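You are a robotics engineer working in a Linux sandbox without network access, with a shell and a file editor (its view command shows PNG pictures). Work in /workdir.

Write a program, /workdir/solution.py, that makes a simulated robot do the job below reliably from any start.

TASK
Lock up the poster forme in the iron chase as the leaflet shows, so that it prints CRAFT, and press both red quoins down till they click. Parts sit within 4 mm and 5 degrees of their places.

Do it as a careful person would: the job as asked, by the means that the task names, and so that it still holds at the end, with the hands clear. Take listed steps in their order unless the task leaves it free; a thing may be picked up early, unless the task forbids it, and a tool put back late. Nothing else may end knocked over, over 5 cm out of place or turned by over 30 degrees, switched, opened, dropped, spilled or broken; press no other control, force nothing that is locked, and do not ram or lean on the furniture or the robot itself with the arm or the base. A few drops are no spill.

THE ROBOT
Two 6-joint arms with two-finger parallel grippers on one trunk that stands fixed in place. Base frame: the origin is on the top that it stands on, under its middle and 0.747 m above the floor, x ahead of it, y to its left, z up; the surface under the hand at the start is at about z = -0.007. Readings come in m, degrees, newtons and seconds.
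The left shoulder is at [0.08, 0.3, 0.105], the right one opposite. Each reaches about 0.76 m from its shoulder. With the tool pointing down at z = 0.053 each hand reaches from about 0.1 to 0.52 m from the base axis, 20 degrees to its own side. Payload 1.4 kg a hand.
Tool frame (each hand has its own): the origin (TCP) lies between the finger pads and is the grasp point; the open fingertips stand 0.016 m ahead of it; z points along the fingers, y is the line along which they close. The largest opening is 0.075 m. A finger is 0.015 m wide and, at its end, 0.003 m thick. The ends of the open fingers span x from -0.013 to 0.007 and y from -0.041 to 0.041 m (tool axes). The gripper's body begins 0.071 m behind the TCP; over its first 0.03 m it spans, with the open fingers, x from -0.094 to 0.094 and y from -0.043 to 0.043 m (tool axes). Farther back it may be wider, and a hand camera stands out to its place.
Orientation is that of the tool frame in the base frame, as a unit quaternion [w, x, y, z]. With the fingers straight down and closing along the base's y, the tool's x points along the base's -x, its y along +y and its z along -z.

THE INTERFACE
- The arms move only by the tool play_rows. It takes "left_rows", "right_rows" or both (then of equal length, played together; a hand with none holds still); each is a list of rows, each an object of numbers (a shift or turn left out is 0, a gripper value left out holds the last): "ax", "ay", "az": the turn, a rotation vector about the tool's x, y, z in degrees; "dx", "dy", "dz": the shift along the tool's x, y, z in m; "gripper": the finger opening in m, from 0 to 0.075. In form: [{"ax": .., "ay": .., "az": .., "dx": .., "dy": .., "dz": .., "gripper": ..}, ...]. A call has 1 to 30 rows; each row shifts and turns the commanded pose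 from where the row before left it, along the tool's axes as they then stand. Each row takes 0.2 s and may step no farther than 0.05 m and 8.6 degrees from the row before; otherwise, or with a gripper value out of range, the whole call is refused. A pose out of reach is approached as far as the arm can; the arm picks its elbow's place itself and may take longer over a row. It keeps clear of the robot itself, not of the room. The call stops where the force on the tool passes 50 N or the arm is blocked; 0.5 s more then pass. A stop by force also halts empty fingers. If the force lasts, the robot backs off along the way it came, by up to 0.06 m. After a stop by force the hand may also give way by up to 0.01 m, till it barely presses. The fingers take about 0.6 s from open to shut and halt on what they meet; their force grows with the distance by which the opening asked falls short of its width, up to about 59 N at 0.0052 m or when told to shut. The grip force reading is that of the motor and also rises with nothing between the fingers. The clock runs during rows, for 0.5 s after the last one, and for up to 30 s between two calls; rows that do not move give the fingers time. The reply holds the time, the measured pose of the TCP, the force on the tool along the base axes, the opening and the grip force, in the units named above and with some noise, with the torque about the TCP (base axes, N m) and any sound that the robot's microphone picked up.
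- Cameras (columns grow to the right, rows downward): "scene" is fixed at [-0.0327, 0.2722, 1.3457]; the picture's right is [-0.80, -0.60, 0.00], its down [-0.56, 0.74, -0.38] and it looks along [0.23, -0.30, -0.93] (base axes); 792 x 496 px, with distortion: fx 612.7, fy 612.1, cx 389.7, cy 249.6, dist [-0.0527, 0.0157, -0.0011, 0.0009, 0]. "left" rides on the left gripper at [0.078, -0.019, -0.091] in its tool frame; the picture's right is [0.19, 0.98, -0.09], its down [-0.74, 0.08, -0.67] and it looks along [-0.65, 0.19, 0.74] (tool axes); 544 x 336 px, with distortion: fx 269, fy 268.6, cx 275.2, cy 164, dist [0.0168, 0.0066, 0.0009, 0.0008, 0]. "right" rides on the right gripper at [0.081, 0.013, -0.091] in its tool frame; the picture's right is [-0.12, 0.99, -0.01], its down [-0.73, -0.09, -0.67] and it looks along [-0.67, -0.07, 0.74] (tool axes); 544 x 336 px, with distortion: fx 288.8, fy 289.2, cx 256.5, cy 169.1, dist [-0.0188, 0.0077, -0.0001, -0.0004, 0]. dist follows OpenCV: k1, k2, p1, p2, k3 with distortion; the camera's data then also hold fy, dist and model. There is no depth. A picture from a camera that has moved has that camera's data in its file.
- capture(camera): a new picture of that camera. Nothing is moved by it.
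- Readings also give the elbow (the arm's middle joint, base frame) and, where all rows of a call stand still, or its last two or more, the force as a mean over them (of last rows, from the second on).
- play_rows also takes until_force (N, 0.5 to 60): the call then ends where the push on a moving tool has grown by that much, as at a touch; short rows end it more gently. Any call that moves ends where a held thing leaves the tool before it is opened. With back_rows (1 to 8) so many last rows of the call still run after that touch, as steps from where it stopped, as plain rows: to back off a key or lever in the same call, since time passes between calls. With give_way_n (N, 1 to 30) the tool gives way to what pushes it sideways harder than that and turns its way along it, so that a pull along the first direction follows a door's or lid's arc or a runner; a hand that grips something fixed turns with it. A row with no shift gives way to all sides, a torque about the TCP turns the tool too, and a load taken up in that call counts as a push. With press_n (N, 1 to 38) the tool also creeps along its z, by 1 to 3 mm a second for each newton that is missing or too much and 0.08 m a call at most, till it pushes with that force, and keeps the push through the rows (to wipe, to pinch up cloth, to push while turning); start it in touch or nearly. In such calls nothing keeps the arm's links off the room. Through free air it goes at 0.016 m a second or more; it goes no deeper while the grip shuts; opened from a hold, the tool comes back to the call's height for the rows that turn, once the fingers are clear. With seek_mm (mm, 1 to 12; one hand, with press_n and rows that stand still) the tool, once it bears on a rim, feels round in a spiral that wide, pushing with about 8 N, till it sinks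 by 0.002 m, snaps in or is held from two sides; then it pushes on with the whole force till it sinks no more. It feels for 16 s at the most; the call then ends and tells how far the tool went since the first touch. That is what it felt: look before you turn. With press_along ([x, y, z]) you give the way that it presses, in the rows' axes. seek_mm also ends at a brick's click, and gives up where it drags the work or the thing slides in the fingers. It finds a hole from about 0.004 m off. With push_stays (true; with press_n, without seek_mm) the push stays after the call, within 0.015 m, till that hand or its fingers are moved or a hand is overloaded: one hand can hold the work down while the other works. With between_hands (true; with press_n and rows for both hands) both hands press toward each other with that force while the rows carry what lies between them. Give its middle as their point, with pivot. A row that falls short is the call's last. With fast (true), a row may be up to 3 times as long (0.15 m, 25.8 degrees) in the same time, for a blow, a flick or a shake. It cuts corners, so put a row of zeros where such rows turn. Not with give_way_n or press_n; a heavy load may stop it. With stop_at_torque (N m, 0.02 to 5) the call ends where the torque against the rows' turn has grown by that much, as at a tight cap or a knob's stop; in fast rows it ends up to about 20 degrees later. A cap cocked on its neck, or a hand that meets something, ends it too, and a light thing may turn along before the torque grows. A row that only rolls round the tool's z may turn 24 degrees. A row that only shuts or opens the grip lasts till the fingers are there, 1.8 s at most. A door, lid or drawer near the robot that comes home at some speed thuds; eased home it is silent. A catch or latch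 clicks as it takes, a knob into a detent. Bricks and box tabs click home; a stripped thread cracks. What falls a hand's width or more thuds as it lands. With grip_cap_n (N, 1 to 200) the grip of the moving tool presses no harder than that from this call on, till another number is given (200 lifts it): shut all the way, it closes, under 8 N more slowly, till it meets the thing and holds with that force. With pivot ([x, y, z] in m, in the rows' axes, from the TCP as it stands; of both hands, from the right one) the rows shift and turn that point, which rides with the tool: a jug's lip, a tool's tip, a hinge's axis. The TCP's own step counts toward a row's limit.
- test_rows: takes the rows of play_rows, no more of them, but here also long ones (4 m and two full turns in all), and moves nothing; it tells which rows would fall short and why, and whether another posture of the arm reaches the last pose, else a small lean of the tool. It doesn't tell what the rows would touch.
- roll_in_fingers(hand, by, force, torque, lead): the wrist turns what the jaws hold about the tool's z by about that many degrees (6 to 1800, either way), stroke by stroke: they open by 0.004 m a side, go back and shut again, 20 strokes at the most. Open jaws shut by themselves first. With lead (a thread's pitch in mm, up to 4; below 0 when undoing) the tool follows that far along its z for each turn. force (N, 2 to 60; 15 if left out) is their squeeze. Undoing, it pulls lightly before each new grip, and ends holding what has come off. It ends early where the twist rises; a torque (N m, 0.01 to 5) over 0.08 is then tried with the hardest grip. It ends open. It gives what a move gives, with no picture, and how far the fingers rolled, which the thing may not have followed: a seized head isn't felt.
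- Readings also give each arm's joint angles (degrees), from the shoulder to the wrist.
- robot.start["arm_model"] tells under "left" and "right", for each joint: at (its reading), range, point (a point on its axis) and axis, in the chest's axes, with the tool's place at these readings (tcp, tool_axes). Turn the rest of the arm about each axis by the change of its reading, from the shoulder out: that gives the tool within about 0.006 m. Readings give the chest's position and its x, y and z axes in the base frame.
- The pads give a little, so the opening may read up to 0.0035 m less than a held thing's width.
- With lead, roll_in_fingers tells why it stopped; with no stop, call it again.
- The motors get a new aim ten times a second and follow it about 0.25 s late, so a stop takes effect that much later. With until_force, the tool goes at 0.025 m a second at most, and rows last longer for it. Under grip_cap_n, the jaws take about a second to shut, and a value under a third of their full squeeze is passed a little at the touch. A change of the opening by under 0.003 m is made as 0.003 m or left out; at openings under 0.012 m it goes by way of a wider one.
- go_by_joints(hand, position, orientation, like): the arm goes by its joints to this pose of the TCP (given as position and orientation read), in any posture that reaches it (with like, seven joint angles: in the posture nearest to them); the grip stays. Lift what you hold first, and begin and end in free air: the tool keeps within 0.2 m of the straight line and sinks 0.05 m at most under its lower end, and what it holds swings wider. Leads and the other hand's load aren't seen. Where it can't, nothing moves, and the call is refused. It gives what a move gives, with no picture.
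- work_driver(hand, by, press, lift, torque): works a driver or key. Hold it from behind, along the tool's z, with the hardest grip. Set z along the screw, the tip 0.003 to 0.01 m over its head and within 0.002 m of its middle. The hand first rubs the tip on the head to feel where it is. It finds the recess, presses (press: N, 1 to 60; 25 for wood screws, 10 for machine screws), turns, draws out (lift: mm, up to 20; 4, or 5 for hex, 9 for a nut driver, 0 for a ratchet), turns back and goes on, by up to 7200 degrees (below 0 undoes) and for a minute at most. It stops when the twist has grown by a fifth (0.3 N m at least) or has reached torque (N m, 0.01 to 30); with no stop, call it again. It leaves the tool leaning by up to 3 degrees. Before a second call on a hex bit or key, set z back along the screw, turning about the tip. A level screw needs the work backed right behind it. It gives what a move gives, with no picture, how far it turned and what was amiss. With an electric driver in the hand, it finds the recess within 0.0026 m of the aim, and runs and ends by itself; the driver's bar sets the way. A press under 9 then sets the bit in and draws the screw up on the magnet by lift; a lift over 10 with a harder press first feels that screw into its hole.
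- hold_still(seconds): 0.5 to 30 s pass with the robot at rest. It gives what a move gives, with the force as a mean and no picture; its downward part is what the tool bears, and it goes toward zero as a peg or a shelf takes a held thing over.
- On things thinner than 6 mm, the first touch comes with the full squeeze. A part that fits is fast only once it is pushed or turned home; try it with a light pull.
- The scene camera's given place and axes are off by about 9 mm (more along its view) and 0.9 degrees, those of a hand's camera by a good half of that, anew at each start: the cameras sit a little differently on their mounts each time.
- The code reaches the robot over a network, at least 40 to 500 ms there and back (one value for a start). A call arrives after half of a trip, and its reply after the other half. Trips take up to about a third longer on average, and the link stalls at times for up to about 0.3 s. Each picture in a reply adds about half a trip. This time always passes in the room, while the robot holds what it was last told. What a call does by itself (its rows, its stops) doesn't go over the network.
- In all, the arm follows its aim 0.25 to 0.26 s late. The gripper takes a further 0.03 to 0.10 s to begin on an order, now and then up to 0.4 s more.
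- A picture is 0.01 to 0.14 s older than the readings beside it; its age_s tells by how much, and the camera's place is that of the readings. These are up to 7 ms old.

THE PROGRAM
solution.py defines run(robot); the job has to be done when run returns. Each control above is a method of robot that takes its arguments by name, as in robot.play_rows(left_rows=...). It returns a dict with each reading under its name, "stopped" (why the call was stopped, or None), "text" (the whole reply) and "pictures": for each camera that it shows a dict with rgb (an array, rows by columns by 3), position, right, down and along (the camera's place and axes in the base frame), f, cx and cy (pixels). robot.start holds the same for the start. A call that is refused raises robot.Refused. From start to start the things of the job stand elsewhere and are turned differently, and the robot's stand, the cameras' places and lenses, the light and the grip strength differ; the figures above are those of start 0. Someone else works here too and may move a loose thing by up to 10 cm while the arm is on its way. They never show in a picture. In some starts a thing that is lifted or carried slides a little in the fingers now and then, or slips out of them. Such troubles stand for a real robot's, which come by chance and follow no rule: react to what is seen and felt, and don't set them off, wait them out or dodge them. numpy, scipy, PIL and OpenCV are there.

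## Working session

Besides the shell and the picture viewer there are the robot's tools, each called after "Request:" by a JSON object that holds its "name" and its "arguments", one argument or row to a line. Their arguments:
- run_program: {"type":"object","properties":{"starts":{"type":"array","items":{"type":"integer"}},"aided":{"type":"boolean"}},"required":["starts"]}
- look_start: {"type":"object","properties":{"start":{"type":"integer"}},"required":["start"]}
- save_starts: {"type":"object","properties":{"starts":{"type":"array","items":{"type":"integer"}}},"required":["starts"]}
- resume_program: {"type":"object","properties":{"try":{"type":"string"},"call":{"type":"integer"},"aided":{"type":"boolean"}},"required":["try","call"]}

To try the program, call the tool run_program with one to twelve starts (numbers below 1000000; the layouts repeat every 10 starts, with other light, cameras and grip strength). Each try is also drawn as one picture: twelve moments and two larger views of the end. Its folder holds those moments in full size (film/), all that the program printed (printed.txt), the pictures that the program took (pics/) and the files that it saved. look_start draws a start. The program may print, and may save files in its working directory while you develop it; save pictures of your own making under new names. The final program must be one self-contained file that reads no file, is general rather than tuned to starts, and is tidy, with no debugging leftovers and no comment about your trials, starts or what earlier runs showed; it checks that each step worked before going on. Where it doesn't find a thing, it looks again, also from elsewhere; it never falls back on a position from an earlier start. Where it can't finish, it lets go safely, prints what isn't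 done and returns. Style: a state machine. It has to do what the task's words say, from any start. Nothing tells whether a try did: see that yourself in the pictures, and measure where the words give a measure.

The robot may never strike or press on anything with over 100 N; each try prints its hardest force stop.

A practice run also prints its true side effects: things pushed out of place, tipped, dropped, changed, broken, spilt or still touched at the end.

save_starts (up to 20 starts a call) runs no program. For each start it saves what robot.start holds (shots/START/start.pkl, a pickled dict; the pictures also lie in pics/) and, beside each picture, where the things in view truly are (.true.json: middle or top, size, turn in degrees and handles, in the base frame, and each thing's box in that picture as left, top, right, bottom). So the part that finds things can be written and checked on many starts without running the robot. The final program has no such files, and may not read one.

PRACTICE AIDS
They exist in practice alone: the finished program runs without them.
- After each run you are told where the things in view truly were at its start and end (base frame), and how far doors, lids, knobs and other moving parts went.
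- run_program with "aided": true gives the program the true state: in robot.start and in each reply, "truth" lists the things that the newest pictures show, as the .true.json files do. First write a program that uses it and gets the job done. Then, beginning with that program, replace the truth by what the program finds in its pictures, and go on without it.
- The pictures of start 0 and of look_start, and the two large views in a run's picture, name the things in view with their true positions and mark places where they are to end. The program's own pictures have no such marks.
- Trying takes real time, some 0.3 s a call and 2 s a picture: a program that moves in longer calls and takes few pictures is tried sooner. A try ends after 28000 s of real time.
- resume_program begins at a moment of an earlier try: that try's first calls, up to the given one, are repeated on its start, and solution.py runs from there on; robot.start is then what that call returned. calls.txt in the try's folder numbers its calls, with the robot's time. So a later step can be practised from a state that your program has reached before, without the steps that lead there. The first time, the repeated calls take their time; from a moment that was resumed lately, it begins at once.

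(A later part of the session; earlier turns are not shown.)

Request:
{"name": "run_program", "arguments": {
  "starts": [200,201,202,203,204,205,206,207,208,209]
}}

```text
start 200: the program ran to its end; ended at 937 s after 571 calls; force stops 0; side effects: none; picture: runs/028_start200/film.png
truly, at the start (base frame, m): iron chase middle [0.3, -0.091, 0.001], turned -86.0 degrees; wooden t letter middle [0.451, 0.082, 0.005], turned 70.0 degrees; wooden f letter middle [0.058, 0.151, 0.005], turned 25.0 degrees; wooden a letter middle [0.255, 0.108, 0.005], turned -56.0 degrees; wooden r letter middle [0.424, -0.132, 0.005], turned -162.0 degrees; wooden c letter middle [0.31, 0.162, 0.005], turned 84.0 degrees; wooden arrow block middle [0.269, -0.256, 0.005], turned -7.0 degrees; long furniture strip middle [0.289, -0.348, 0.001], turned 4.0 degrees; short furniture strip middle [0.426, -0.423, 0.001], turned -120.0 degrees; long wedge quoin middle [0.153, -0.009, 0.004], turned 70.0 degrees; short wedge quoin middle [0.153, 0.115, 0.004], turned -31.0 degrees; wooden k letter middle [0.387, 0.303, 0.005], turned -68.0 degrees; wooden e letter middle [0.36, 0.231, 0.006], turned -111.0 degrees; cardboard core middle [0.327, -0.574, 0.126], turned 11.0 degrees; tub middle [0.644, -0.452, 0.057], turned -110.0 degrees; poster forme leaflet middle [0.622, -0.086, 0.126], turned -92.0 degrees
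truly, at the end (base frame, m): iron chase middle [0.303, -0.082, 0.001], turned -86.0 degrees; wooden t letter middle [0.319, 0.001, 0.008], turned -86.0 degrees; wooden f letter middle [0.321, -0.026, 0.008], turned -86.0 degrees; wooden a letter middle [0.324, -0.057, 0.008], turned -86.0 degrees; wooden r letter middle [0.326, -0.092, 0.008], turned -86.0 degrees; wooden c letter middle [0.329, -0.124, 0.008], turned -86.0 degrees; wooden arrow block middle [0.287, -0.065, 0.008], turned -86.0 degrees; long furniture strip middle [0.267, -0.067, 0.005], turned 94.0 degrees; long furniture strip middle [0.357, -0.06, 0.005], turned 94.0 degrees; short furniture strip middle [0.318, -0.149, 0.005], turned -176.0 degrees; long wedge quoin middle [0.248, -0.068, 0.008], turned 95.0 degrees; short wedge quoin middle [0.32, -0.168, 0.008], turned -86.0 degrees; cardboard core middle [0.327, -0.574, 0.126], turned 11.0 degrees; wooden k letter middle [0.387, 0.303, 0.005], turned -68.0 degrees; wooden e letter middle [0.36, 0.231, 0.006], turned -111.0 degrees; chemical bottle middle [0.457, -0.616, 0.1], turned -164.0 degrees
[193] PICK: the left hand is held up
[569] The forme is locked up.
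calls 571 looks 119 t 937 cpu 103 scale 0.955 clicked 2

start 201: the program ran to its end; ended at 1086 s after 570 calls; force stops 0; side effects: none; picture: runs/028_start201/film.png
truly, at the start (base frame, m): iron chase middle [0.287, -0.169, -0.002], turned -89.0 degrees; wooden t letter middle [0.243, 0.064, 0.001], turned 113.0 degrees; wooden f letter middle [0.094, -0.105, 0.001], turned -145.0 degrees; wooden a letter middle [0.126, 0.041, 0.001], turned 82.0 degrees; wooden r letter middle [0.116, 0.17, 0.001], turned 23.0 degrees; wooden c letter middle [0.379, 0.021, 0.001], turned 177.0 degrees; wooden arrow block middle [0.327, -0.317, 0.001], turned 179.0 degrees; long furniture strip middle [0.127, -0.58, -0.002], turned 19.0 degrees; long furniture strip middle [0.285, -0.407, -0.002], turned 7.0 degrees; short furniture strip middle [0.318, -0.476, -0.002], turned 0.0 degrees; long wedge quoin middle [0.169, -0.364, 0.001], turned 82.0 degrees; short wedge quoin middle [0.046, 0.089, 0.001], turned 31.0 degrees; wooden k letter middle [0.413, 0.161, 0.001], turned -120.0 degrees; wooden e letter middle [0.32, 0.128, 0.002], turned -102.0 degrees; poster forme leaflet middle [0.576, -0.119, 0.123], turned -86.0 degrees; developer tank middle [0.352, -0.71, 0.055], turned -4.0 degrees
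truly, at the end (base frame, m): iron chase middle [0.288, -0.169, -0.002], turned -89.0 degrees; wooden t letter middle [0.308, -0.086, 0.005], turned -89.0 degrees; wooden f letter middle [0.309, -0.113, 0.005], turned -89.0 degrees; wooden a letter middle [0.31, -0.145, 0.005], turned -89.0 degrees; wooden r letter middle [0.311, -0.18, 0.005], turned -89.0 degrees; wooden c letter middle [0.312, -0.212, 0.005], turned -89.0 degrees; wooden arrow block middle [0.273, -0.151, 0.005], turned -89.0 degrees; long furniture strip middle [0.343, -0.149, 0.002], turned -89.0 degrees; long furniture strip middle [0.252, -0.151, 0.002], turned 91.0 degrees; short furniture strip middle [0.3, -0.237, 0.002], turned 1.0 degrees; long wedge quoin middle [0.233, -0.152, 0.005], turned -88.0 degrees; short wedge quoin middle [0.3, -0.256, 0.005], turned -89.0 degrees; wooden e letter middle [0.32, 0.128, 0.002], turned -102.0 degrees; wooden k letter middle [0.413, 0.161, 0.001], turned -120.0 degrees; developer tank middle [0.352, -0.71, 0.055], turned -4.0 degrees; cardboard core middle [0.018, -0.739, 0.135], turned 144.0 degrees
[495] SET: the right arm stopped: stopped in row 5 (right hand): the held thing left the tool; the commanded pose is now the measured one
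[495] RECOVER: the long quoin is not where it was
[516] SNUG: the right hand is held up
[568] The forme is locked up.
calls 570 looks 124 t 1086 cpu 98 scale 0.962 clicked 2

start 202: the program ran to its end; ended at 973 s after 595 calls; force stops 0; side effects: none; picture: runs/028_start202/film.png
truly, at the start (base frame, m): iron chase middle [0.3, 0.137, 0.002], turned -112.0 degrees; wooden t letter middle [0.453, 0.539, 0.006], turned -85.0 degrees; wooden f letter middle [0.382, 0.321, 0.006], turned 103.0 degrees; wooden a letter middle [0.175, 0.228, 0.006], turned -117.0 degrees; wooden r letter middle [0.115, 0.158, 0.006], turned -51.0 degrees; wooden c letter middle [0.274, 0.4, 0.006], turned 36.0 degrees; wooden arrow block middle [0.337, -0.05, 0.006], turned -11.0 degrees; long furniture strip middle [0.335, -0.122, 0.002], turned 11.0 degrees; long furniture strip middle [0.151, -0.042, 0.002], turned 80.0 degrees; short furniture strip middle [0.236, -0.291, 0.002], turned -101.0 degrees; long wedge quoin middle [0.445, 0.094, 0.005], turned -59.0 degrees; short wedge quoin middle [0.279, 0.326, 0.005], turned 73.0 degrees; wooden k letter middle [0.426, 0.39, 0.005], turned -114.0 degrees; wooden e letter middle [0.351, 0.42, 0.008], turned 63.0 degrees; poster forme leaflet middle [0.606, 0.005, 0.127], turned -98.0 degrees
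truly, at the end (base frame, m): iron chase middle [0.304, 0.137, 0.002], turned -112.0 degrees; wooden t letter middle [0.355, 0.205, 0.01], turned -112.0 degrees; wooden f letter middle [0.345, 0.18, 0.01], turned -112.0 degrees; wooden a letter middle [0.334, 0.15, 0.01], turned -112.0 degrees; wooden r letter middle [0.321, 0.117, 0.01], turned -112.0 degrees; wooden c letter middle [0.309, 0.088, 0.01], turned -112.0 degrees; wooden arrow block middle [0.297, 0.159, 0.01], turned -112.0 degrees; long furniture strip middle [0.278, 0.167, 0.006], turned 68.0 degrees; long furniture strip middle [0.362, 0.134, 0.006], turned -112.0 degrees; short furniture strip middle [0.286, 0.07, 0.006], turned -22.0 degrees; long wedge quoin middle [0.26, 0.174, 0.009], turned -111.0 degrees; short wedge quoin middle [0.282, 0.052, 0.009], turned -112.0 degrees; wooden e letter middle [0.351, 0.42, 0.008], turned 63.0 degrees; wooden k letter middle [0.426, 0.39, 0.005], turned -114.0 degrees
[250] PICK: the R is not where it was
[452] SET: the right arm stopped: stopped in row 12 (right hand): the held thing left the tool; the commanded pose is now the measured one
[452] RECOVER: the short strip is not where it was
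[592] The forme is locked up.
calls 595 looks 127 t 973 cpu 105 scale 0.962 clicked 2

start 203: the program ran to its end; ended at 785 s after 511 calls; force stops 0; side effects: none; picture: runs/028_start203/film.png
truly, at the start (base frame, m): iron chase middle [0.292, 0.066, -0.001], turned -81.0 degrees; wooden t letter middle [0.156, 0.286, 0.003], turned 36.0 degrees; wooden f letter middle [0.312, 0.245, 0.003], turned -47.0 degrees; wooden r letter middle [0.323, 0.315, 0.003], turned -85.0 degrees; wooden c letter middle [0.078, 0.158, 0.003], turned -165.0 degrees; wooden arrow block middle [0.376, -0.067, 0.003], turned 5.0 degrees; long furniture strip middle [0.389, -0.148, -0.001], turned 8.0 degrees; long furniture strip middle [0.198, -0.177, -0.001], turned -13.0 degrees; short furniture strip middle [0.466, -0.281, -0.001], turned 35.0 degrees; long wedge quoin middle [0.457, 0.163, 0.002], turned -103.0 degrees; short wedge quoin middle [0.219, 0.299, 0.002], turned 0.0 degrees; cardboard core middle [0.528, -0.419, 0.137], turned -123.0 degrees; wooden k letter middle [0.44, 0.431, 0.003], turned -108.0 degrees; wooden e letter middle [0.285, 0.411, 0.018], turned -122.0 degrees; poster forme leaflet middle [0.618, 0.136, 0.124], turned -96.0 degrees; developer tank middle [0.513, 0.551, 0.057], turned -150.0 degrees
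truly, at the end (base frame, m): iron chase middle [0.292, 0.067, -0.001], turned -81.0 degrees; wooden t letter middle [0.302, 0.151, 0.006], turned -81.0 degrees; wooden f letter middle [0.306, 0.124, 0.006], turned -81.0 degrees; wooden a letter middle [0.311, 0.093, 0.006], turned -81.0 degrees; wooden r letter middle [0.316, 0.059, 0.006], turned -81.0 degrees; wooden c letter middle [0.321, 0.028, 0.006], turned -81.0 degrees; wooden arrow block middle [0.276, 0.082, 0.006], turned -81.0 degrees; long furniture strip middle [0.255, 0.079, 0.003], turned 99.0 degrees; long furniture strip middle [0.344, 0.094, 0.003], turned 99.0 degrees; short furniture strip middle [0.313, 0.002, 0.003], turned 9.0 degrees; long wedge quoin middle [0.237, 0.076, 0.006], turned -81.0 degrees; short wedge quoin middle [0.316, -0.016, 0.006], turned -80.0 degrees; wooden e letter middle [0.285, 0.411, 0.018], turned -122.0 degrees; tub middle [0.271, 0.601, 0.056], turned -173.0 degrees; cardboard core middle [0.528, -0.419, 0.137], turned -123.0 degrees; wooden k letter middle [0.44, 0.431, 0.003], turned -108.0 degrees
[509] The forme is locked up.
calls 511 looks 117 t 785 cpu 114 scale 0.948 clicked 2

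start 204: the program ran to its end; ended at 1024 s after 558 calls; force stops 0; side effects: none; picture: runs/028_start204/film.png
truly, at the start (base frame, m): iron chase middle [0.32, 0.145, 0.001], turned -78.0 degrees; wooden t letter middle [0.163, 0.259, 0.005], turned -166.0 degrees; wooden f letter middle [0.122, 0.532, 0.005], turned 31.0 degrees; wooden a letter middle [0.282, 0.405, 0.005], turned -112.0 degrees; wooden r letter middle [0.455, 0.304, 0.005], turned 161.0 degrees; wooden c letter middle [0.303, 0.337, 0.005], turned 32.0 degrees; wooden arrow block middle [0.486, -0.089, 0.005], turned -77.0 degrees; long furniture strip middle [0.234, -0.022, 0.001], turned 167.0 degrees; long furniture strip middle [0.301, -0.093, 0.001], turned 164.0 degrees; short furniture strip middle [0.149, -0.175, 0.001], turned 117.0 degrees; long wedge quoin middle [0.475, 0.171, 0.004], turned 114.0 degrees; short wedge quoin middle [0.36, 0.602, 0.004], turned -120.0 degrees; wooden k letter middle [0.477, 0.442, 0.012], turned 121.0 degrees; wooden e letter middle [0.315, 0.5, 0.006], turned -59.0 degrees; oil can middle [0.662, -0.313, 0.087], turned -139.0 degrees; poster forme leaflet middle [0.634, 0.136, 0.126], turned -94.0 degrees
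truly, at the end (base frame, m): iron chase middle [0.321, 0.146, 0.001], turned -79.0 degrees; wooden t letter middle [0.327, 0.229, 0.009], turned -79.0 degrees; wooden f letter middle [0.332, 0.203, 0.009], turned -79.0 degrees; wooden a letter middle [0.338, 0.172, 0.009], turned -79.0 degrees; wooden r letter middle [0.345, 0.139, 0.009], turned -79.0 degrees; wooden c letter middle [0.351, 0.108, 0.009], turned -79.0 degrees; wooden arrow block middle [0.304, 0.16, 0.009], turned -79.0 degrees; long furniture strip middle [0.371, 0.174, 0.005], turned 101.0 degrees; long furniture strip middle [0.283, 0.156, 0.005], turned 101.0 degrees; short furniture strip middle [0.344, 0.082, 0.005], turned 12.0 degrees; long wedge quoin middle [0.266, 0.153, 0.008], turned 101.0 degrees; short wedge quoin middle [0.348, 0.064, 0.008], turned 102.0 degrees; wooden e letter middle [0.315, 0.5, 0.006], turned -59.0 degrees; cardboard core middle [0.006, 0.647, 0.139], turned -43.0 degrees; wooden k letter middle [0.477, 0.442, 0.012], turned 121.0 degrees
[555] The forme is locked up.
calls 558 looks 117 t 1024 cpu 94 scale 0.939 clicked 2

start 205: the program ran to its end; ended at 1086 s after 591 calls; force stops 0; side effects: none; picture: runs/028_start205/film.png
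truly, at the start (base frame, m): iron chase middle [0.292, -0.171, 0.001], turned -93.0 degrees; wooden t letter middle [0.52, -0.033, 0.005], turned -86.0 degrees; wooden f letter middle [0.369, 0.055, 0.005], turned 30.0 degrees; wooden a letter middle [0.199, 0.158, 0.005], turned 86.0 degrees; wooden r letter middle [0.296, 0.237, 0.005], turned -166.0 degrees; wooden c letter middle [0.189, 0.046, 0.005], turned -31.0 degrees; wooden arrow block middle [0.345, -0.363, 0.005], turned 8.0 degrees; long furniture strip middle [0.141, -0.179, 0.001], turned 82.0 degrees; long furniture strip middle [0.326, -0.501, 0.001], turned -121.0 degrees; short furniture strip middle [0.105, -0.52, 0.001], turned -75.0 degrees; long wedge quoin middle [0.419, -0.193, 0.004], turned -94.0 degrees; short wedge quoin middle [0.434, -0.037, 0.004], turned -174.0 degrees; poster forme leaflet middle [0.567, -0.31, 0.126], turned -95.0 degrees; wooden e letter middle [0.334, 0.117, 0.006], turned -58.0 degrees; wooden k letter middle [0.468, 0.099, 0.005], turned -144.0 degrees; developer tank middle [0.677, 0.073, 0.058], turned 129.0 degrees
truly, at the end (base frame, m): iron chase middle [0.292, -0.171, 0.001], turned -93.0 degrees; wooden t letter middle [0.322, -0.084, 0.009], turned -93.0 degrees; wooden f letter middle [0.32, -0.113, 0.009], turned -93.0 degrees; wooden a letter middle [0.318, -0.148, 0.009], turned -93.0 degrees; wooden r letter middle [0.316, -0.186, 0.009], turned -93.0 degrees; wooden c letter middle [0.314, -0.22, 0.009], turned -93.0 degrees; wooden arrow block middle [0.278, -0.151, 0.009], turned -93.0 degrees; long furniture strip middle [0.256, -0.149, 0.006], turned 87.0 degrees; long furniture strip middle [0.353, -0.155, 0.006], turned 87.0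 degrees; short furniture strip middle [0.299, -0.245, 0.006], turned -3.0 degrees; long wedge quoin middle [0.235, -0.148, 0.009], turned -93.0 degrees; short wedge quoin middle [0.298, -0.266, 0.009], turned 87.0 degrees; poster forme leaflet middle [0.567, -0.31, 0.126], turned -95.0 degrees; wooden e letter middle [0.334, 0.117, 0.006], turned -58.0 degrees
[282] PICK: the R is not where it was
[589] The forme is locked up.
calls 591 looks 129 t 1085 cpu 104 scale 1.036 clicked 2

start 206: the program ran to its end; ended at 925 s after 519 calls; force stops 0; side effects: none; picture: runs/028_start206/film.png
truly, at the start (base frame, m): iron chase middle [0.304, -0.168, -0.002], turned -81.0 degrees; wooden t letter middle [0.167, 0.001, 0.002], turned 108.0 degrees; wooden f letter middle [0.181, -0.248, 0.002], turned -140.0 degrees; wooden a letter middle [0.309, 0.213, 0.002], turned 146.0 degrees; wooden r letter middle [0.103, 0.097, 0.002], turned 76.0 degrees; wooden c letter middle [0.466, 0.121, 0.002], turned 36.0 degrees; wooden arrow block middle [0.218, -0.41, 0.002], turned -155.0 degrees; long furniture strip middle [0.335, -0.502, -0.002], turned 6.0 degrees; long furniture strip middle [0.259, -0.462, -0.002], turned 12.0 degrees; short furniture strip middle [0.347, -0.608, -0.002], turned -139.0 degrees; long wedge quoin middle [0.094, -0.143, 0.001], turned 72.0 degrees; short wedge quoin middle [0.201, 0.069, 0.001], turned -71.0 degrees; wooden k letter middle [0.392, 0.101, 0.002], turned -53.0 degrees; wooden e letter middle [0.246, 0.153, 0.002], turned -61.0 degrees
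truly, at the end (base frame, m): iron chase middle [0.304, -0.168, -0.002], turned -81.0 degrees; wooden t letter middle [0.313, -0.082, 0.006], turned -81.0 degrees; wooden f letter middle [0.318, -0.109, 0.006], turned -81.0 degrees; wooden a letter middle [0.323, -0.141, 0.006], turned -81.0 degrees; wooden r letter middle [0.329, -0.176, 0.006], turned -81.0 degrees; wooden c letter middle [0.334, -0.208, 0.006], turned -81.0 degrees; wooden arrow block middle [0.287, -0.152, 0.006], turned -81.0 degrees; long furniture strip middle [0.266, -0.155, 0.002], turned 99.0 degrees; long furniture strip middle [0.356, -0.14, 0.002], turned -81.0 degrees; short furniture strip middle [0.324, -0.234, 0.002], turned -171.0 degrees; long wedge quoin middle [0.247, -0.159, 0.006], turned -81.0 degrees; short wedge quoin middle [0.328, -0.253, 0.006], turned -80.0 degrees; wooden e letter middle [0.246, 0.153, 0.002], turned -61.0 degrees; poster forme leaflet middle [0.557, -0.274, 0.123], turned -92.0 degrees; wooden k letter middle [0.392, 0.101, 0.002], turned -53.0 degrees
[517] The forme is locked up.
calls 519 looks 121 t 925 cpu 100 scale 0.970 clicked 2

start 207: the program ran to its end; ended at 1006 s after 527 calls; force stops 0; side effects: none; picture: runs/028_start207/film.png
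truly, at the start (base frame, m): iron chase middle [0.326, 0.219, 0.003], turned -97.0 degrees; wooden f letter middle [0.336, 0.432, 0.007], turned -177.0 degrees; wooden a letter middle [0.162, 0.241, 0.007], turned 20.0 degrees; wooden r letter middle [0.192, 0.371, 0.007], turned -161.0 degrees; wooden c letter middle [0.377, 0.619, 0.007], turned -109.0 degrees; wooden arrow block middle [0.305, 0.074, 0.007], turned -8.0 degrees; long furniture strip middle [0.264, -0.008, 0.003], turned 17.0 degrees; long furniture strip middle [0.463, 0.333, 0.003], turned -68.0 degrees; short furniture strip middle [0.366, -0.184, 0.003], turned 146.0 degrees; long wedge quoin middle [0.38, -0.066, 0.006], turned -62.0 degrees; short wedge quoin middle [0.19, 0.135, 0.006], turned 59.0 degrees; tub middle [0.566, -0.279, 0.06], turned -160.0 degrees; wooden k letter middle [0.463, 0.491, 0.015], turned 115.0 degrees; poster forme leaflet middle [0.612, 0.166, 0.128], turned -96.0 degrees; wooden e letter middle [0.308, 0.515, 0.006], turned -50.0 degrees; developer tank middle [0.566, 0.573, 0.061], turned 59.0 degrees
truly, at the end (base frame, m): iron chase middle [0.326, 0.219, 0.003], turned -97.0 degrees; wooden t letter middle [0.359, 0.298, 0.011], turned -97.0 degrees; wooden f letter middle [0.355, 0.271, 0.011], turned -97.0 degrees; wooden a letter middle [0.351, 0.239, 0.011], turned -97.0 degrees; wooden r letter middle [0.347, 0.205, 0.011], turned -97.0 degrees; wooden c letter middle [0.343, 0.173, 0.011], turned -97.0 degrees; wooden arrow block middle [0.314, 0.239, 0.011], turned -97.0 degrees; long furniture strip middle [0.383, 0.231, 0.007], turned -97.0 degrees; long furniture strip middle [0.294, 0.242, 0.007], turned -97.0 degrees; short furniture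 strip middle [0.326, 0.151, 0.007], turned 173.0 degrees; long wedge quoin middle [0.275, 0.244, 0.01], turned -97.0 degrees; short wedge quoin middle [0.325, 0.133, 0.01], turned -97.0 degrees; wooden e letter middle [0.308, 0.515, 0.006], turned -50.0 degrees; wooden k letter middle [0.463, 0.491, 0.015], turned 115.0 degrees; cardboard core middle [0.31, 0.74, 0.141], turned -172.0 degrees; tub middle [0.566, -0.279, 0.06], turned -160.0 degrees
[525] The forme is locked up.
calls 527 looks 119 t 1006 cpu 98 scale 0.950 clicked 2

start 208: the program ran to its end; ended at 1140 s after 572 calls; force stops 0; side effects: none; picture: runs/028_start208/film.png
truly, at the start (base frame, m): 
truly, at the end (base frame, m): 
[570] The forme is locked up.
calls 572 looks 119 t 1140 cpu 106 scale 0.999 clicked 2

start 209: the program ran to its end; ended at 1428 s after 733 calls; force stops 0; side effects: none; picture: runs/028_start209/film.png
truly, at the start (base frame, m): iron chase middle [0.23, 0.178, 0.003], turned -78.0 degrees; wooden t letter middle [0.284, 0.481, 0.007], turned 37.0 degrees; wooden f letter middle [0.39, 0.325, 0.007], turned -104.0 degrees; wooden a letter middle [0.445, 0.267, 0.007], turned -28.0 degrees; wooden r letter middle [0.369, 0.153, 0.007], turned 97.0 degrees; wooden c letter middle [0.139, 0.412, 0.007], turned -2.0 degrees; wooden arrow block middle [0.349, -0.03, 0.007], turned -41.0 degrees; long furniture strip middle [0.127, -0.036, 0.003], turned -159.0 degrees; long furniture strip middle [0.337, -0.133, 0.003], turned -71.0 degrees; short furniture strip middle [0.201, -0.159, 0.003], turned 43.0 degrees; long wedge quoin middle [0.292, 0.363, 0.006], turned -139.0 degrees; short wedge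 quoin middle [0.377, 0.518, 0.006], turned -143.0 degrees; wooden k letter middle [0.441, 0.408, 0.007], turned -88.0 degrees; wooden e letter middle [0.355, 0.457, 0.007], turned -109.0 degrees; oil can middle [0.602, 0.469, 0.089], turned 42.0 degrees; poster forme leaflet middle [0.607, 0.033, 0.128], turned -93.0 degrees
truly, at the end (base frame, m): iron chase middle [0.23, 0.178, 0.003], turned -78.0 degrees; wooden t letter middle [0.235, 0.26, 0.01], turned -78.0 degrees; wooden f letter middle [0.241, 0.234, 0.01], turned -78.0 degrees; wooden a letter middle [0.247, 0.205, 0.01], turned -78.0 degrees; wooden r letter middle [0.254, 0.172, 0.01], turned -78.0 degrees; wooden c letter middle [0.26, 0.142, 0.01], turned -78.0 degrees; wooden arrow block middle [0.213, 0.193, 0.01], turned -78.0 degrees; long furniture strip middle [0.279, 0.207, 0.007], turned 102.0 degrees; long furniture strip middle [0.194, 0.189, 0.007], turned -78.0 degrees; short furniture strip middle [0.253, 0.117, 0.007], turned 12.0 degrees; long wedge quoin middle [0.176, 0.187, 0.011], turned 102.0 degrees; short wedge quoin middle [0.257, 0.099, 0.016], turned 102.0 degrees; wooden e letter middle [0.355, 0.457, 0.007], turned -109.0 degrees; wooden k letter middle [0.441, 0.408, 0.007], turned -88.0 degrees; developer tank middle [0.088, 0.614, 0.061], turned 125.0 degrees
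[348] PICK: the long strip is not where it was
[604] SET: the left hand is held up
[697] PRESS: the chase is not where it was
[705] PRESS: the chase is not where it was
[717] PRESS: the chase is not where it was
[725] PRESS: the chase is not where it was
[731] Not done: the head strip is not checked, the letter T is not checked, the letter F is not checked, the letter A is not checked, the letter R is not checked, the letter C is not checked, the arrow is not checked, the foot strip is not checked, the side strip is not checked, the side quoin is not checked, the foot quoin is not checked, the side quoin has not clicked, the foot quoin has not clicked
calls 733 looks 188 t 1428 cpu 190 scale 0.920 clicked 0
```

```bash
cd /workdir && cat lg.sh && ./lg.sh 28_209 585 735 v | cut -c1-230 | head -220
```

```text
#!/bin/bash
# lg.sh 15_10 [from] [to] [v]  : log without the measure lines unless v
d=$(printf "runs/%03d_start%s" ${1%_*} ${1#*_})
awk -F'[][ ]' -v a=${2:-0} -v b=${3:-99999} '$2>=a && $2<=b' $d/log.txt | if [ "$4" = v ]; then cat; elif [ "$4" = s ]; then grep -v "\]   [ slt]\|  grip"; else grep -v "\]       "; fi | cut -c1-${W:-170}
[585 1180s]   look #160 left (348.9 526.6 74.5) <-36.4 32.2 74.4 68.0 89.6 1.8>
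[585 1180s]       short quoin  sup 1.00 n 144 mis 0.00 res 0.27 d (1.0 -0.3 -0.9) <-0.1 -0.0 -0.1>
[586 1183s]   slide n=1 miss 2.9/3.0 (-1.5 -1.8 1.5) z (47.5) F [0.2, -0.1, 1.0]
[587 1183s]   look #161 left (347.3 526.5 49.0) <-36.6 33.2 79.0 63.0 89.5 1.6>
[587 1183s]       short quoin  sup 1.00 n 150 mis 0.00 res 0.29 d (0.5 -0.7 0.3) <-0.2 -0.0 -0.0>
[589 1188s]   slide n=2 miss 1.1/1.5 (-0.1 0.1 1.1) z (27.5) F [0.2, -1.5, 0.7]
[590 1189s]   grip (0.0 51.0)
[591 1192s]   slide n=1 miss 4.5/inf (1.7 0.9 -4.1) z (72.3) F [-0.7, -1.3, -0.5]
[591 1192s] SET side quoin cpu 177
[593 1198s]   travel left (231.3 113.7 80.7) err (-0.3 -1.0 -1.8)
[594 1198s]   look #162 left (231.1 112.7 79.0) <51.7 8.3 106.2 61.0 88.2 -25.2>
[594 1198s]       short quoin held sup 0.84 n 101 mis 0.00 res 0.35 d (-0.1 -1.9 -0.6) <0.3 -0.2 -0.2>
[594 1198s]       chase  sup 0.90 n 428 mis 0.01 res 0.25 d (-0.9 -1.1 2.1) <0.1 -0.2 -0.1>
[594 1198s]       C in sup 0.97 n 131 mis 0.05 res 0.29 d (0.4 -0.0 0.1) <-0.0 0.5 0.0>
[594 1198s]       short strip in sup 0.97 n 171 mis 0.00 res 0.24 d (-0.0 0.1 -0.3) <0.1 0.1 0.1>
[595 1200s]   slide n=1 miss 1.7/2.0 (-1.2 0.1 1.2) z (53.4) F [0.0, -0.4, 0.8]
[596 1200s]   look #163 left (229.3 115.1 54.7) <51.7 8.3 111.4 55.4 88.1 -25.2>
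[596 1200s]       short quoin held sup 0.97 n 111 mis 0.00 res 0.39 d (-0.1 0.3 0.3) <0.0 -0.0 -0.0>
[596 1200s]       chase  sup 0.99 n 300 mis 0.01 res 0.22 d (-0.5 0.3 0.0) <-0.0 0.0 0.0>
[596 1200s]       long strip in sup 1.00 n 31 mis 0.01 res 0.20 d (-0.2 -0.3 -0.1) <0.1 -0.1 0.1>
[596 1200s]       C in sup 0.92 n 190 mis 0.06 res 0.24 d (0.2 -0.0 0.1) <-0.0 0.1 -0.0>
[596 1200s]       short strip in sup 0.96 n 169 mis 0.00 res 0.24 d (-0.0 0.1 -0.2) <0.1 0.0 -0.1>
[599 1207s]   slide n=3 miss 0.9/1.0 (0.5 -0.7 0.2) z (51.1) F [-0.1, 0.0, -0.8]
[604 1215s] PRINT SET: the left hand is held up
[604 1215s] RECOVER side quoin cpu 177
[605 1217s]   slide n=1 miss 2.9/inf (0.4 -0.5 -2.9) z (89.7) F [0.2, 0.4, -0.6]
[606 1217s] RELAY side quoin cpu 181
[608 1224s]   travel left (253.9 53.3 73.9) err (2.1 -0.1 0.9)
[609 1224s]   look #164 left (256.0 53.5 75.0) <53.3 21.2 90.0 63.0 88.2 -13.4>
[609 1224s]       short quoin held sup 0.88 n 105 mis 0.00 res 0.34 d (0.0 -0.5 -0.6) <-0.2 -0.0 0.0>
[610 1227s]   slide n=1 miss 1.3/2.0 (-0.4 0.8 -0.9) z (37.5) F [0.3, 0.0, 0.1]
[611 1228s]   slide n=1 miss 1.2/2.0 (-1.0 0.5 0.3) z (29.5) F [-0.7, 0.0, 0.2]
[612 1230s]   grip (55.5 55.1)
[613 1233s]   slide n=1 miss 3.1/inf (0.3 -0.2 -3.1) z (74.5) F [-0.4, -0.2, -1.5]
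[614 1233s]   look #165 left (253.0 54.0 71.5) <53.6 21.9 89.9 63.5 88.3 -13.0>
[614 1233s]       short quoin  sup 1.00 n 147 mis 0.01 res 0.28 d (1.1 3.8 -0.8) <0.0 0.0 0.0>
[616 1239s]   travel left (197.1 395.1 259.5) err (1.1 -1.4 3.5)
[618 1239s] PICK side quoin cpu 182
[618 1239s]   grasp right w 51.5 cost 0.2 tilt 8 at (253.7 53.9 -0.1) 
[620 1246s]   travel right (255.1 50.5 72.5) err (0.4 -1.6 -0.1)
[621 1246s]   look #166 right (255.5 48.9 72.4) <59.6 29.5 79.0 64.3 82.0 -55.4>
[621 1246s]       short quoin  sup 1.00 n 114 mis 0.00 res 0.36 d (1.7 4.4 1.2) <0.4 -0.4 -0.3>
[621 1246s]       chase  sup 0.90 n 299 mis 0.01 res 0.42 d (-2.1 -1.1 -1.3) <-0.2 -0.4 -0.1>
[621 1246s]       long strip in sup 1.00 n 66 mis 0.00 res 0.34 d (0.3 0.5 0.3) <-0.1 -0.0 0.1>
[621 1246s]       C in sup 0.97 n 101 mis 0.03 res 0.31 d (0.1 -0.1 0.2) <0.1 0.0 -0.0>
[621 1246s]       R in sup 0.97 n 77 mis 0.05 res 0.36 d (0.0 -0.1 0.1) <0.1 0.0 -0.0>
[621 1246s]       F in sup 0.94 n 35 mis 0.03 res 0.34 d (0.0 0.0 -0.2) <0.0 -0.1 -0.0>
[621 1246s]       T in sup 1.00 n 56 mis 0.02 res 0.38 d (-0.0 -0.0 0.0) <-0.0 -0.0 0.0>
[621 1246s]       A in sup 0.91 n 61 mis 0.05 res 0.40 d (0.0 -0.0 0.1) <0.0 -0.0 0.0>
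[621 1246s]       short strip in sup 1.00 n 129 mis 0.06 res 0.27 d (-0.0 -0.0 -0.1) <0.0 -0.0 -0.0>
[621 1246s]       arrow in sup 0.97 n 146 mis 0.02 res 0.33 d (0.0 0.0 0.0) <0.0 -0.0 -0.0>
[621 1246s]       long strip in sup 1.00 n 39 mis 0.00 res 0.33 d (-0.3 0.0 0.2) <0.0 0.1 -0.0>
[622 1249s]   slide n=1 miss 2.4/3.0 (0.2 -1.2 2.1) z (47.5) F [-0.2, -0.9, 0.1]
[623 1249s]   look #167 right (254.6 50.0 49.6) <60.1 31.2 81.5 60.5 82.5 -55.1>
[623 1249s]       short quoin  sup 0.99 n 131 mis 0.00 res 0.41 d (0.7 1.2 0.8) <0.2 -0.1 -0.1>
[623 1249s]       chase  sup 0.92 n 230 mis 0.01 res 0.30 d (-0.0 0.0 0.5) <0.0 0.1 -0.0>
[623 1249s]       long strip in sup 0.95 n 41 mis 0.00 res 0.33 d (-0.0 -0.0 0.0) <0.0 0.0 0.0>
[623 1249s]       C in sup 0.95 n 107 mis 0.04 res 0.34 d (-0.0 0.0 0.1) <0.0 -0.0 0.0>
[623 1249s]       R in sup 0.93 n 91 mis 0.06 res 0.35 d (0.0 -0.1 0.1) <0.0 0.0 -0.0>
[623 1249s]       F in sup 0.95 n 32 mis 0.04 res 0.37 d (-0.0 0.1 -0.1) <-0.0 -0.1 -0.0>
[623 1249s]       T in sup 0.99 n 55 mis 0.02 res 0.42 d (-0.0 -0.0 -0.0) <-0.0 -0.0 0.0>
[623 1249s]       A in sup 0.87 n 53 mis 0.05 res 0.36 d (-0.0 0.0 0.1) <0.0 -0.0 0.0>
[623 1249s]       short strip in sup 0.95 n 88 mis 0.10 res 0.23 d (-0.0 0.0 0.0) <-0.0 0.0 -0.0>
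[623 1249s]       arrow in sup 0.98 n 149 mis 0.02 res 0.32 d (-0.0 0.0 0.0) <-0.0 -0.0 -0.0>
[623 1249s]       long strip in sup 1.00 n 38 mis 0.00 res 0.33 d (-0.1 0.0 0.1) <0.0 0.0 -0.0>
[624 1252s]   slide n=1 miss 0.9/1.5 (-0.6 -0.2 0.6) z (27.4) F [0.4, 0.6, 0.5]
[625 1253s]   grip (0.0 51.0)
[626 1256s]   slide n=1 miss 6.7/inf (0.1 0.1 -6.7) z (72.6) F [0.1, 0.4, -0.5]
[626 1256s] SET side quoin cpu 182
[628 1258s]   travel right (231.1 108.9 80.7) err (1.6 1.3 1.5)
[629 1258s]   look #168 right (232.6 110.3 82.5) <66.0 41.5 56.9 72.2 84.1 -39.2>
[629 1258s]       short quoin held sup 0.99 n 73 mis 0.00 res 0.45 d (0.1 -0.2 1.3) <0.2 -0.1 0.2>
[629 1258s]       chase  sup 0.95 n 296 mis 0.00 res 0.33 d (0.3 -0.5 0.2) <-0.0 -0.1 0.0>
[629 1258s]       long strip in sup 0.97 n 29 mis 0.00 res 0.31 d (-0.1 -0.1 -0.2) <-0.0 -0.1 0.1>
[629 1258s]       C in NONE sight 1.00
[629 1258s]       R in sup 0.92 n 58 mis 0.04 res 0.32 d (-0.0 0.0 0.0) <-0.0 0.0 0.0>
[629 1258s]       F in sup 0.95 n 68 mis 0.03 res 0.35 d (0.0 0.0 -0.1) <-0.0 -0.0 -0.0>
[629 1258s]       T in sup 0.98 n 63 mis 0.02 res 0.38 d (0.0 0.0 -0.1) <0.0 -0.0 -0.0>
[629 1258s]       A in sup 0.95 n 101 mis 0.05 res 0.38 d (0.0 0.0 -0.0) <-0.0 -0.0 -0.0>
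[629 1258s]       short strip in sup 0.97 n 182 mis 0.02 res 0.28 d (0.0 -0.0 -0.1) <0.0 -0.0 0.0>
[629 1258s]       arrow in sup 1.00 n 80 mis 0.02 res 0.35 d (0.0 0.0 -0.0) <0.0 -0.0 -0.0>
[629 1258s]       long strip in sup 0.96 n 26 mis 0.00 res 0.39 d (-0.0 -0.0 -0.0) <-0.0 -0.0 -0.0>
[632 1265s]   slide n=3 miss 1.9/2.0 (-0.8 0.1 -1.7) z (51.5) F [-0.1, -0.9, 0.3]
[633 1265s]   look #169 right (230.0 109.8 49.8) <65.8 42.2 63.0 66.5 84.1 -38.4>
[633 1265s]       short quoin held sup 0.96 n 72 mis 0.00 res 0.58 d (0.2 1.3 -1.0) <0.8 -0.1 -0.2>
[633 1265s]       chase  sup 0.96 n 275 mis 0.00 res 0.37 d (-0.4 -1.1 0.4) <0.0 0.0 0.1>
[633 1265s]       long strip in NONE sight 0.60
[633 1265s]       C in sup 0.78 n 64 mis 0.07 res 0.40 d (0.0 0.1 -0.2) <-0.1 -0.0 -0.0>
[633 1265s]       R in sup 0.84 n 102 mis 0.08 res 0.36 d (-0.1 -0.0 -0.1) <-0.0 -0.0 0.0>
[633 1265s]       F in sup 0.92 n 70 mis 0.04 res 0.33 d (-0.0 -0.1 -0.0) <-0.0 -0.0 0.1>
[633 1265s]       T in sup 0.98 n 67 mis 0.02 res 0.35 d (-0.0 -0.1 -0.0) <-0.0 -0.0 0.0>
[633 1265s]       A in sup 0.93 n 105 mis 0.06 res 0.37 d (-0.0 0.0 0.0) <-0.0 -0.0 -0.0>
[633 1265s]       short strip in sup 0.92 n 81 mis 0.02 res 0.29 d (-0.0 0.0 -0.0) <0.0 -0.0 -0.0>
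[633 1265s]       arrow in sup 0.85 n 113 mis 0.03 res 0.30 d (0.0 -0.0 0.0) <-0.0 0.0 0.0>
[633 1265s]       long quoin  sup 0.97 n 37 mis 0.00 res 0.29 d (-0.7 1.3 -0.0) <0.0 -0.0 0.1>
[634 1267s]   slide n=1 miss 1.0/1.0 (0.8 -0.3 -0.0) z (50.5) F [-1.0, -2.4, -0.1]
[641 1277s]   slide n=7 miss 3.2/2.0 (-0.2 -0.8 3.1) z (37.5) F [-0.1, -0.2, 4.5]
[642 1279s]   grip (55.5 55.9)
[643 1281s]   slide n=1 miss 1.2/inf (0.4 0.6 -0.9) z (80.4) F [-0.7, -0.3, -0.9]
[644 1281s]   look #170 right (231.5 108.9 79.6) <66.0 43.2 54.5 74.8 84.3 -39.2>
[644 1281s]       chase  sup 0.87 n 257 mis 0.00 res 0.36 d (-0.0 -0.6 -0.8) <-0.1 -0.1 -0.0>
[644 1281s]       long strip in sup 1.00 n 34 mis 0.01 res 0.30 d (-0.0 0.0 0.1) <0.0 0.0 -0.0>
[644 1281s]       C in sup 0.98 n 146 mis 0.04 res 0.35 d (-0.0 0.0 0.0) <-0.0 -0.0 0.0>
[644 1281s]       R in sup 0.86 n 109 mis 0.07 res 0.33 d (-0.0 -0.0 -0.0) <0.0 -0.0 0.0>
[644 1281s]       F in sup 0.91 n 67 mis 0.03 res 0.38 d (-0.0 -0.0 0.0) <-0.0 0.0 -0.0>
[644 1281s]       T in sup 0.98 n 58 mis 0.02 res 0.37 d (0.0 0.0 -0.0) <-0.0 -0.0 -0.0>
[644 1281s]       A in sup 0.94 n 99 mis 0.05 res 0.39 d (-0.0 -0.0 0.0) <-0.0 -0.0 -0.0>
[644 1281s]       short strip in sup 0.94 n 110 mis 0.01 res 0.44 d (-0.0 0.5 -0.1) <-0.0 0.2 -0.1>
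[644 1281s]       arrow in sup 0.98 n 160 mis 0.02 res 0.33 d (0.0 -0.0 0.0) <0.0 -0.0 0.0>
[644 1281s]       long strip in sup 0.87 n 25 mis 0.00 res 0.35 d (-1.5 0.4 0.0) <0.0 -0.0 0.4>
[644 1281s]       short quoin in sup 0.77 n 56 mis 0.02 res 0.58 d (0.1 2.8 0.1) <-0.0 -0.0 -0.3>
[644 1281s]   => side quoin (-2.2 -0.3 1.1)<0.1> 
[646 1289s]   travel right (202.4 -376.4 269.5) err (-0.0 -1.5 0.3)
[648 1289s] PICK foot quoin cpu 184
[648 1289s]   grasp left w 18.4 cost 1.4 tilt 8 at (266.9 374.5 0.0) 
[650 1293s]   travel left (267.3 374.8 73.0) err (-1.7 1.0 0.3)
[651 1293s]   look #171 left (265.5 375.9 73.4) <-22.5 8.2 109.9 65.8 87.0 18.8>
[651 1293s]       long quoin  sup 1.00 n 145 mis 0.00 res 0.44 d (-1.4 1.7 -0.1) <0.1 0.2 -0.0>
[652 1295s]   slide n=1 miss 1.7/3.0 (-1.4 0.6 -0.3) z (48.0) F [0.1, -0.7, 0.3]
[653 1295s]   look #172 left (264.9 376.0 47.7) <-22.7 10.0 114.1 60.3 87.1 18.7>
[653 1295s]       long quoin  sup 1.00 n 171 mis 0.00 res 0.39 d (-0.1 0.5 0.1) <-0.1 -0.2 -0.1>
[657 1303s]   slide n=4 miss 1.0/1.5 (-0.0 -0.1 -1.0) z (28.0) F [0.5, 0.6, -0.3]
[658 1305s]   grip (0.0 17.7)
[659 1307s]   slide n=1 miss 1.8/inf (0.3 -0.1 -1.8) z (73.3) F [-0.3, -0.3, -1.1]
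[659 1307s] SET foot quoin cpu 184
[661 1312s]   travel left (150.5 199.3 79.4) err (0.3 -0.6 0.4)
[662 1312s]   look #173 left (150.8 198.8 79.8) <57.4 -10.5 126.1 67.3 91.4 -20.0>
[662 1312s]       long quoin held sup 0.93 n 97 mis 0.02 res 0.28 d (-0.3 0.1 0.6) <0.1 0.1 -0.2>
[662 1312s]       chase  sup 0.93 n 330 mis 0.01 res 0.43 d (0.4 -1.5 0.5) <0.1 0.0 0.0>
[662 1312s]       long strip in sup 0.88 n 88 mis 0.03 res 0.22 d (0.0 -0.0 -0.1) <0.0 -0.0 -0.0>
[662 1312s]       C in sup 0.97 n 155 mis 0.05 res 0.20 d (0.1 -0.0 0.0) <-0.0 -0.0 -0.0>
[662 1312s]       R in sup 0.85 n 230 mis 0.05 res 0.30 d (0.1 -0.0 -0.0) <0.0 0.1 0.1>
[662 1312s]       F in sup 1.00 n 222 mis 0.04 res 0.21 d (-0.1 0.0 0.1) <-0.1 -0.0 -0.1>
[662 1312s]       T in sup 0.99 n 66 mis 0.02 res 0.27 d (-0.1 0.1 0.0) <-0.1 -0.0 0.0>
[662 1312s]       A in sup 0.96 n 276 mis 0.05 res 0.22 d (0.0 0.0 0.0) <-0.0 -0.0 -0.0>
[662 1312s]       short strip in sup 0.96 n 24 mis 0.01 res 0.27 d (0.1 0.0 -0.2) <0.1 0.1 0.1>
[662 1312s]       arrow in sup 0.92 n 298 mis 0.02 res 0.21 d (0.0 0.0 -0.0) <0.0 0.0 -0.0>
[662 1312s]       long strip in sup 1.00 n 53 mis 0.04 res 0.24 d (0.1 0.1 -0.0) <-0.0 0.0 -0.3>
[665 1320s]   slide n=3 miss 0.6/2.0 (-0.2 -0.4 -0.4) z (50.8) F [-0.5, -1.6, -0.3]
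[666 1320s]   look #174 left (149.2 197.5 50.5) <57.6 -8.4 131.2 60.5 91.1 -19.6>
[666 1320s]       long quoin held sup 0.99 n 97 mis 0.02 res 0.26 d (-0.0 -0.0 -0.8) <-0.2 0.2 -0.1>
[666 1320s]       chase  sup 0.94 n 264 mis 0.00 res 0.35 d (0.1 0.2 0.3) <0.1 0.1 0.6>
[666 1320s]       long strip in sup 0.95 n 88 mis 0.07 res 0.22 d (-0.0 0.0 0.1) <-0.0 0.0 -0.0>
[666 1320s]       C in sup 0.99 n 154 mis 0.05 res 0.20 d (0.1 -0.1 0.0) <0.0 -0.0 -0.0>
[666 1320s]       R in sup 0.84 n 270 mis 0.06 res 0.30 d (-0.0 -0.0 0.0) <-0.0 -0.0 0.0>
[666 1320s]       F in sup 0.96 n 229 mis 0.05 res 0.24 d (-0.1 0.1 0.0) <-0.1 -0.0 -0.1>
[666 1320s]       T in sup 0.98 n 85 mis 0.03 res 0.22 d (0.1 0.1 -0.1) <-0.0 -0.0 -0.1>
[666 1320s]       A in sup 0.98 n 294 mis 0.05 res 0.21 d (0.0 0.0 -0.0) <-0.0 -0.0 -0.1>
[666 1320s]       short strip in sup 0.97 n 38 mis 0.01 res 0.23 d (0.1 0.0 -0.1) <0.0 0.0 0.0>
[666 1320s]       arrow in sup 0.96 n 315 mis 0.03 res 0.21 d (0.1 0.1 -0.0) <-0.1 0.0 -0.0>
[666 1320s]       long strip in sup 1.00 n 58 mis 0.04 res 0.22 d (0.0 -0.1 -0.0) <-0.0 0.0 -0.6>
[667 1322s]   slide n=1 miss 0.8/1.0 (-0.5 0.1 0.5) z (49.6) F [0.8, -0.6, 0.3]
[668 1324s]   slide n=1 miss 1.7/2.0 (-1.1 1.1 0.6) z (36.6) F [0.4, -0.1, -0.1]
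[669 1326s]   grip (22.4 22.6)
[670 1328s]   slide n=1 miss 0.8/inf (0.6 0.2 -0.4) z (82.4) F [-0.3, -0.6, -0.6]
[671 1328s]   look #175 left (149.6 199.0 82.1) <57.3 -10.2 125.2 68.5 91.7 -18.7>
[671 1328s]       chase  sup 1.00 n 243 mis 0.01 res 0.40 d (-0.2 -0.5 -0.3) <-0.0 0.1 -0.3>
[671 1328s]       long strip in sup 0.98 n 88 mis 0.02 res 0.23 d (0.0 -0.0 -0.0) <0.0 0.0 0.0>
[671 1328s]       C in sup 0.98 n 129 mis 0.05 res 0.21 d (0.1 -0.1 0.1) <0.1 -0.0 -0.1>
[671 1328s]       R in sup 0.81 n 223 mis 0.05 res 0.32 d (0.1 -0.0 0.0) <0.0 0.1 0.1>
[671 1328s]       F in sup 1.00 n 199 mis 0.04 res 0.20 d (-0.0 0.0 0.0) <-0.0 -0.0 -0.0>
[671 1328s]       T in sup 1.00 n 76 mis 0.03 res 0.23 d (0.1 0.1 -0.1) <-0.0 -0.0 -0.0>
[671 1328s]       A in sup 0.95 n 260 mis 0.05 res 0.19 d (0.0 -0.0 0.0) <-0.0 0.0 -0.0>
[671 1328s]       short strip in sup 0.78 n 49 mis 0.00 res 0.33 d (0.1 -0.0 -0.2) <0.1 -0.1 0.0>
[671 1328s]       arrow in sup 0.96 n 272 mis 0.02 res 0.22 d (0.0 0.0 -0.0) <-0.0 0.0 0.0>
[671 1328s]       long strip in sup 1.00 n 170 mis 0.02 res 0.38 d (0.0 -0.7 -0.0) <-0.0 0.0 0.2>
[671 1328s]       long quoin in sup 0.81 n 124 mis 0.00 res 0.66 d (-0.9 1.6 -0.1) <0.0 0.0 -0.3>
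[671 1328s]   => foot quoin (-2.2 0.6 0.9)<-0.0> 
[671 1328s] SNUG foot quoin cpu 186
[674 1335s]   travel left (142.6 254.1 66.3) err (-0.6 1.2 1.1)
[675 1335s]   look #176 left (141.9 255.5 67.3) <9.1 -4.3 131.4 72.3 81.0 19.9>
[675 1335s]       chase  sup 0.94 n 293 mis 0.01 res 0.45 d (-1.1 -0.4 -0.6) <-0.0 0.1 -0.4>
[675 1335s]       long strip in sup 1.00 n 43 mis 0.14 res 0.48 d (-0.0 -0.0 1.2) <0.2 -0.5 0.1>
[675 1335s]       C in sup 1.00 n 66 mis 0.06 res 0.33 d (-0.5 0.4 -0.3) <0.1 -0.0 0.2>
[675 1335s]       R in sup 0.83 n 270 mis 0.06 res 0.31 d (0.1 0.0 0.0) <-0.0 0.1 0.0>
[675 1335s]       F in sup 0.98 n 49 mis 0.04 res 0.30 d (-0.1 -0.0 -0.0) <-0.0 -0.1 -0.1>
[675 1335s]       A in sup 0.91 n 227 mis 0.06 res 0.20 d (0.0 0.0 0.0) <-0.0 0.1 0.0>
[675 1335s]       arrow in sup 0.91 n 310 mis 0.02 res 0.20 d (0.0 0.0 0.0) <-0.1 0.0 0.0>
[675 1335s]       long strip in sup 1.00 n 88 mis 0.05 res 0.23 d (1.1 0.3 -0.0) <-0.0 0.0 0.1>
[675 1335s]       long quoin in sup 1.00 n 214 mis 0.00 res 0.42 d (0.1 -0.1 -0.0) <-0.0 0.0 -0.2>
[676 1338s]   slide n=1 miss 1.2/1.5 (-0.5 0.6 0.7) z (56.2) F [0.0, 0.2, 0.7]
[679 1344s]   slide n=3 miss 1.4/1.5 (-0.9 0.2 -1.0) z (36.2) F [0.4, -0.8, -0.3]
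[680 1346s]   slide n=1 miss 1.0/1.5 (0.2 0.8 -0.4) z (36.2) F [-1.0, 0.6, 0.1]
[681 1347s]   slide n=1 miss 1.8/inf (1.7 0.1 0.2) z (37.8) F [0.1, 1.3, -1.3]
[682 1350s]   slide n=1 miss 1.1/inf (0.7 -0.3 -0.7) z (83.0) F [0.4, -0.4, -1.4]
[683 1350s]   look #177 left (144.4 254.2 82.3) <9.2 -6.1 128.7 75.5 80.6 19.7>
[683 1350s]       chase  sup 0.76 n 341 mis 0.01 res 0.47 d (0.4 -0.1 0.2) <0.1 -0.1 -0.1>
[683 1350s]       long strip in sup 1.00 n 58 mis 0.02 res 0.26 d (-0.8 -0.3 -0.1) <-0.0 0.0 0.4>
[683 1350s]       C in sup 0.97 n 179 mis 0.05 res 0.23 d (0.2 -0.0 0.0) <-0.0 -0.0 0.2>
[683 1350s]       R in sup 0.82 n 253 mis 0.06 res 0.31 d (0.2 -0.1 -0.0) <-0.0 0.0 0.1>
[683 1350s]       F in sup 0.92 n 48 mis 0.04 res 0.25 d (-0.0 -0.2 -0.0) <0.0 0.0 0.7>
[683 1350s]       A in sup 0.94 n 213 mis 0.05 res 0.19 d (0.1 0.0 0.0) <-0.0 -0.0 -0.3>
[683 1350s]       arrow in sup 0.92 n 360 mis 0.02 res 0.21 d (-0.2 0.0 -0.0) <0.0 0.0 -0.1>
[683 1350s]       long strip in sup 0.98 n 115 mis 0.07 res 0.28 d (0.1 0.4 -0.0) <-0.0 -0.0 0.2>
[683 1350s]       long quoin in sup 1.00 n 215 mis 0.00 res 0.44 d (-2.2 -0.4 0.1) <-0.0 0.0 -0.1>
[683 1350s]   => foot quoin (-2.1 0.1 0.9)<-0.2> 
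[683 1350s] SNUG foot quoin cpu 187
[686 1352s]   travel left (140.7 255.9 66.2) err (1.4 -0.7 1.0)
[687 1352s]   look #178 left (142.1 255.1 67.2) <8.9 -4.7 131.6 72.1 80.7 19.8>
[687 1352s]       chase  sup 0.97 n 215 mis 0.01 res 0.43 d (0.6 1.1 -0.1) <0.1 -0.0 0.1>
[687 1352s]       long strip in sup 1.00 n 45 mis 0.11 res 0.41 d (-0.1 -0.2 -0.6) <-0.1 0.1 0.1>
[687 1352s]       C in sup 1.00 n 79 mis 0.04 res 0.23 d (-0.2 -0.1 -0.1) <0.1 -0.0 -0.2>
[687 1352s]       R in sup 0.80 n 263 mis 0.06 res 0.32 d (0.0 -0.1 0.0) <0.0 0.0 -0.0>
[687 1352s]       F in sup 0.86 n 42 mis 0.04 res 0.23 d (-0.2 -0.1 0.0) <0.0 -0.0 0.1>
[687 1352s]       A in sup 0.93 n 222 mis 0.06 res 0.22 d (0.0 -0.0 0.0) <0.0 -0.0 -0.0>
[687 1352s]       arrow in sup 0.94 n 323 mis 0.02 res 0.19 d (-0.0 -0.1 -0.0) <0.0 -0.0 0.0>
[687 1352s]       long strip in sup 1.00 n 92 mis 0.06 res 0.20 d (-0.0 0.0 -0.0) <-0.0 0.0 -0.1>
[687 1352s]       long quoin in sup 0.98 n 217 mis 0.00 res 0.42 d (0.0 0.0 0.1) <-0.0 -0.0 -0.0>
[688 1355s]   slide n=1 miss 0.5/1.5 (0.0 0.3 0.4) z (56.2) F [-0.3, -0.2, 0.0]
[689 1357s]   slide n=1 miss 1.4/1.5 (-0.9 0.5 -0.8) z (36.2) F [-0.2, 0.0, 1.2]
[690 1360s]   slide n=1 miss 0.7/1.5 (0.2 0.6 -0.2) z (36.2) F [-0.6, 0.0, 0.5]
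[691 1361s]   slide n=1 miss 1.9/inf (1.6 -0.7 0.5) z (38.0) F [0.2, 0.3, -0.2]
[692 1363s]   slide n=1 miss 1.1/inf (0.6 -0.2 -0.9) z (83.6) F [0.2, -0.3, -0.8]
[693 1363s]   look #179 left (144.3 252.4 82.6) <9.7 -5.6 128.5 75.6 80.7 20.9>
[693 1363s]       chase  sup 0.74 n 353 mis 0.01 res 0.47 d (-0.6 -0.4 0.1) <0.1 -0.0 0.1>
[693 1363s]       long strip in sup 1.00 n 54 mis 0.03 res 0.25 d (0.7 0.2 0.1) <0.0 -0.0 -0.2>
[693 1363s]       C in sup 0.98 n 185 mis 0.05 res 0.21 d (0.3 0.0 0.0) <-0.0 -0.0 0.2>
[693 1363s]       R in sup 0.85 n 248 mis 0.06 res 0.29 d (0.1 0.1 -0.0) <-0.0 0.0 -0.0>
[693 1363s]       F in sup 0.95 n 38 mis 0.04 res 0.22 d (0.2 0.1 0.0) <0.0 0.0 -0.0>
[693 1363s]       A in sup 0.89 n 211 mis 0.05 res 0.23 d (0.1 0.0 0.0) <-0.0 -0.0 -0.1>
```

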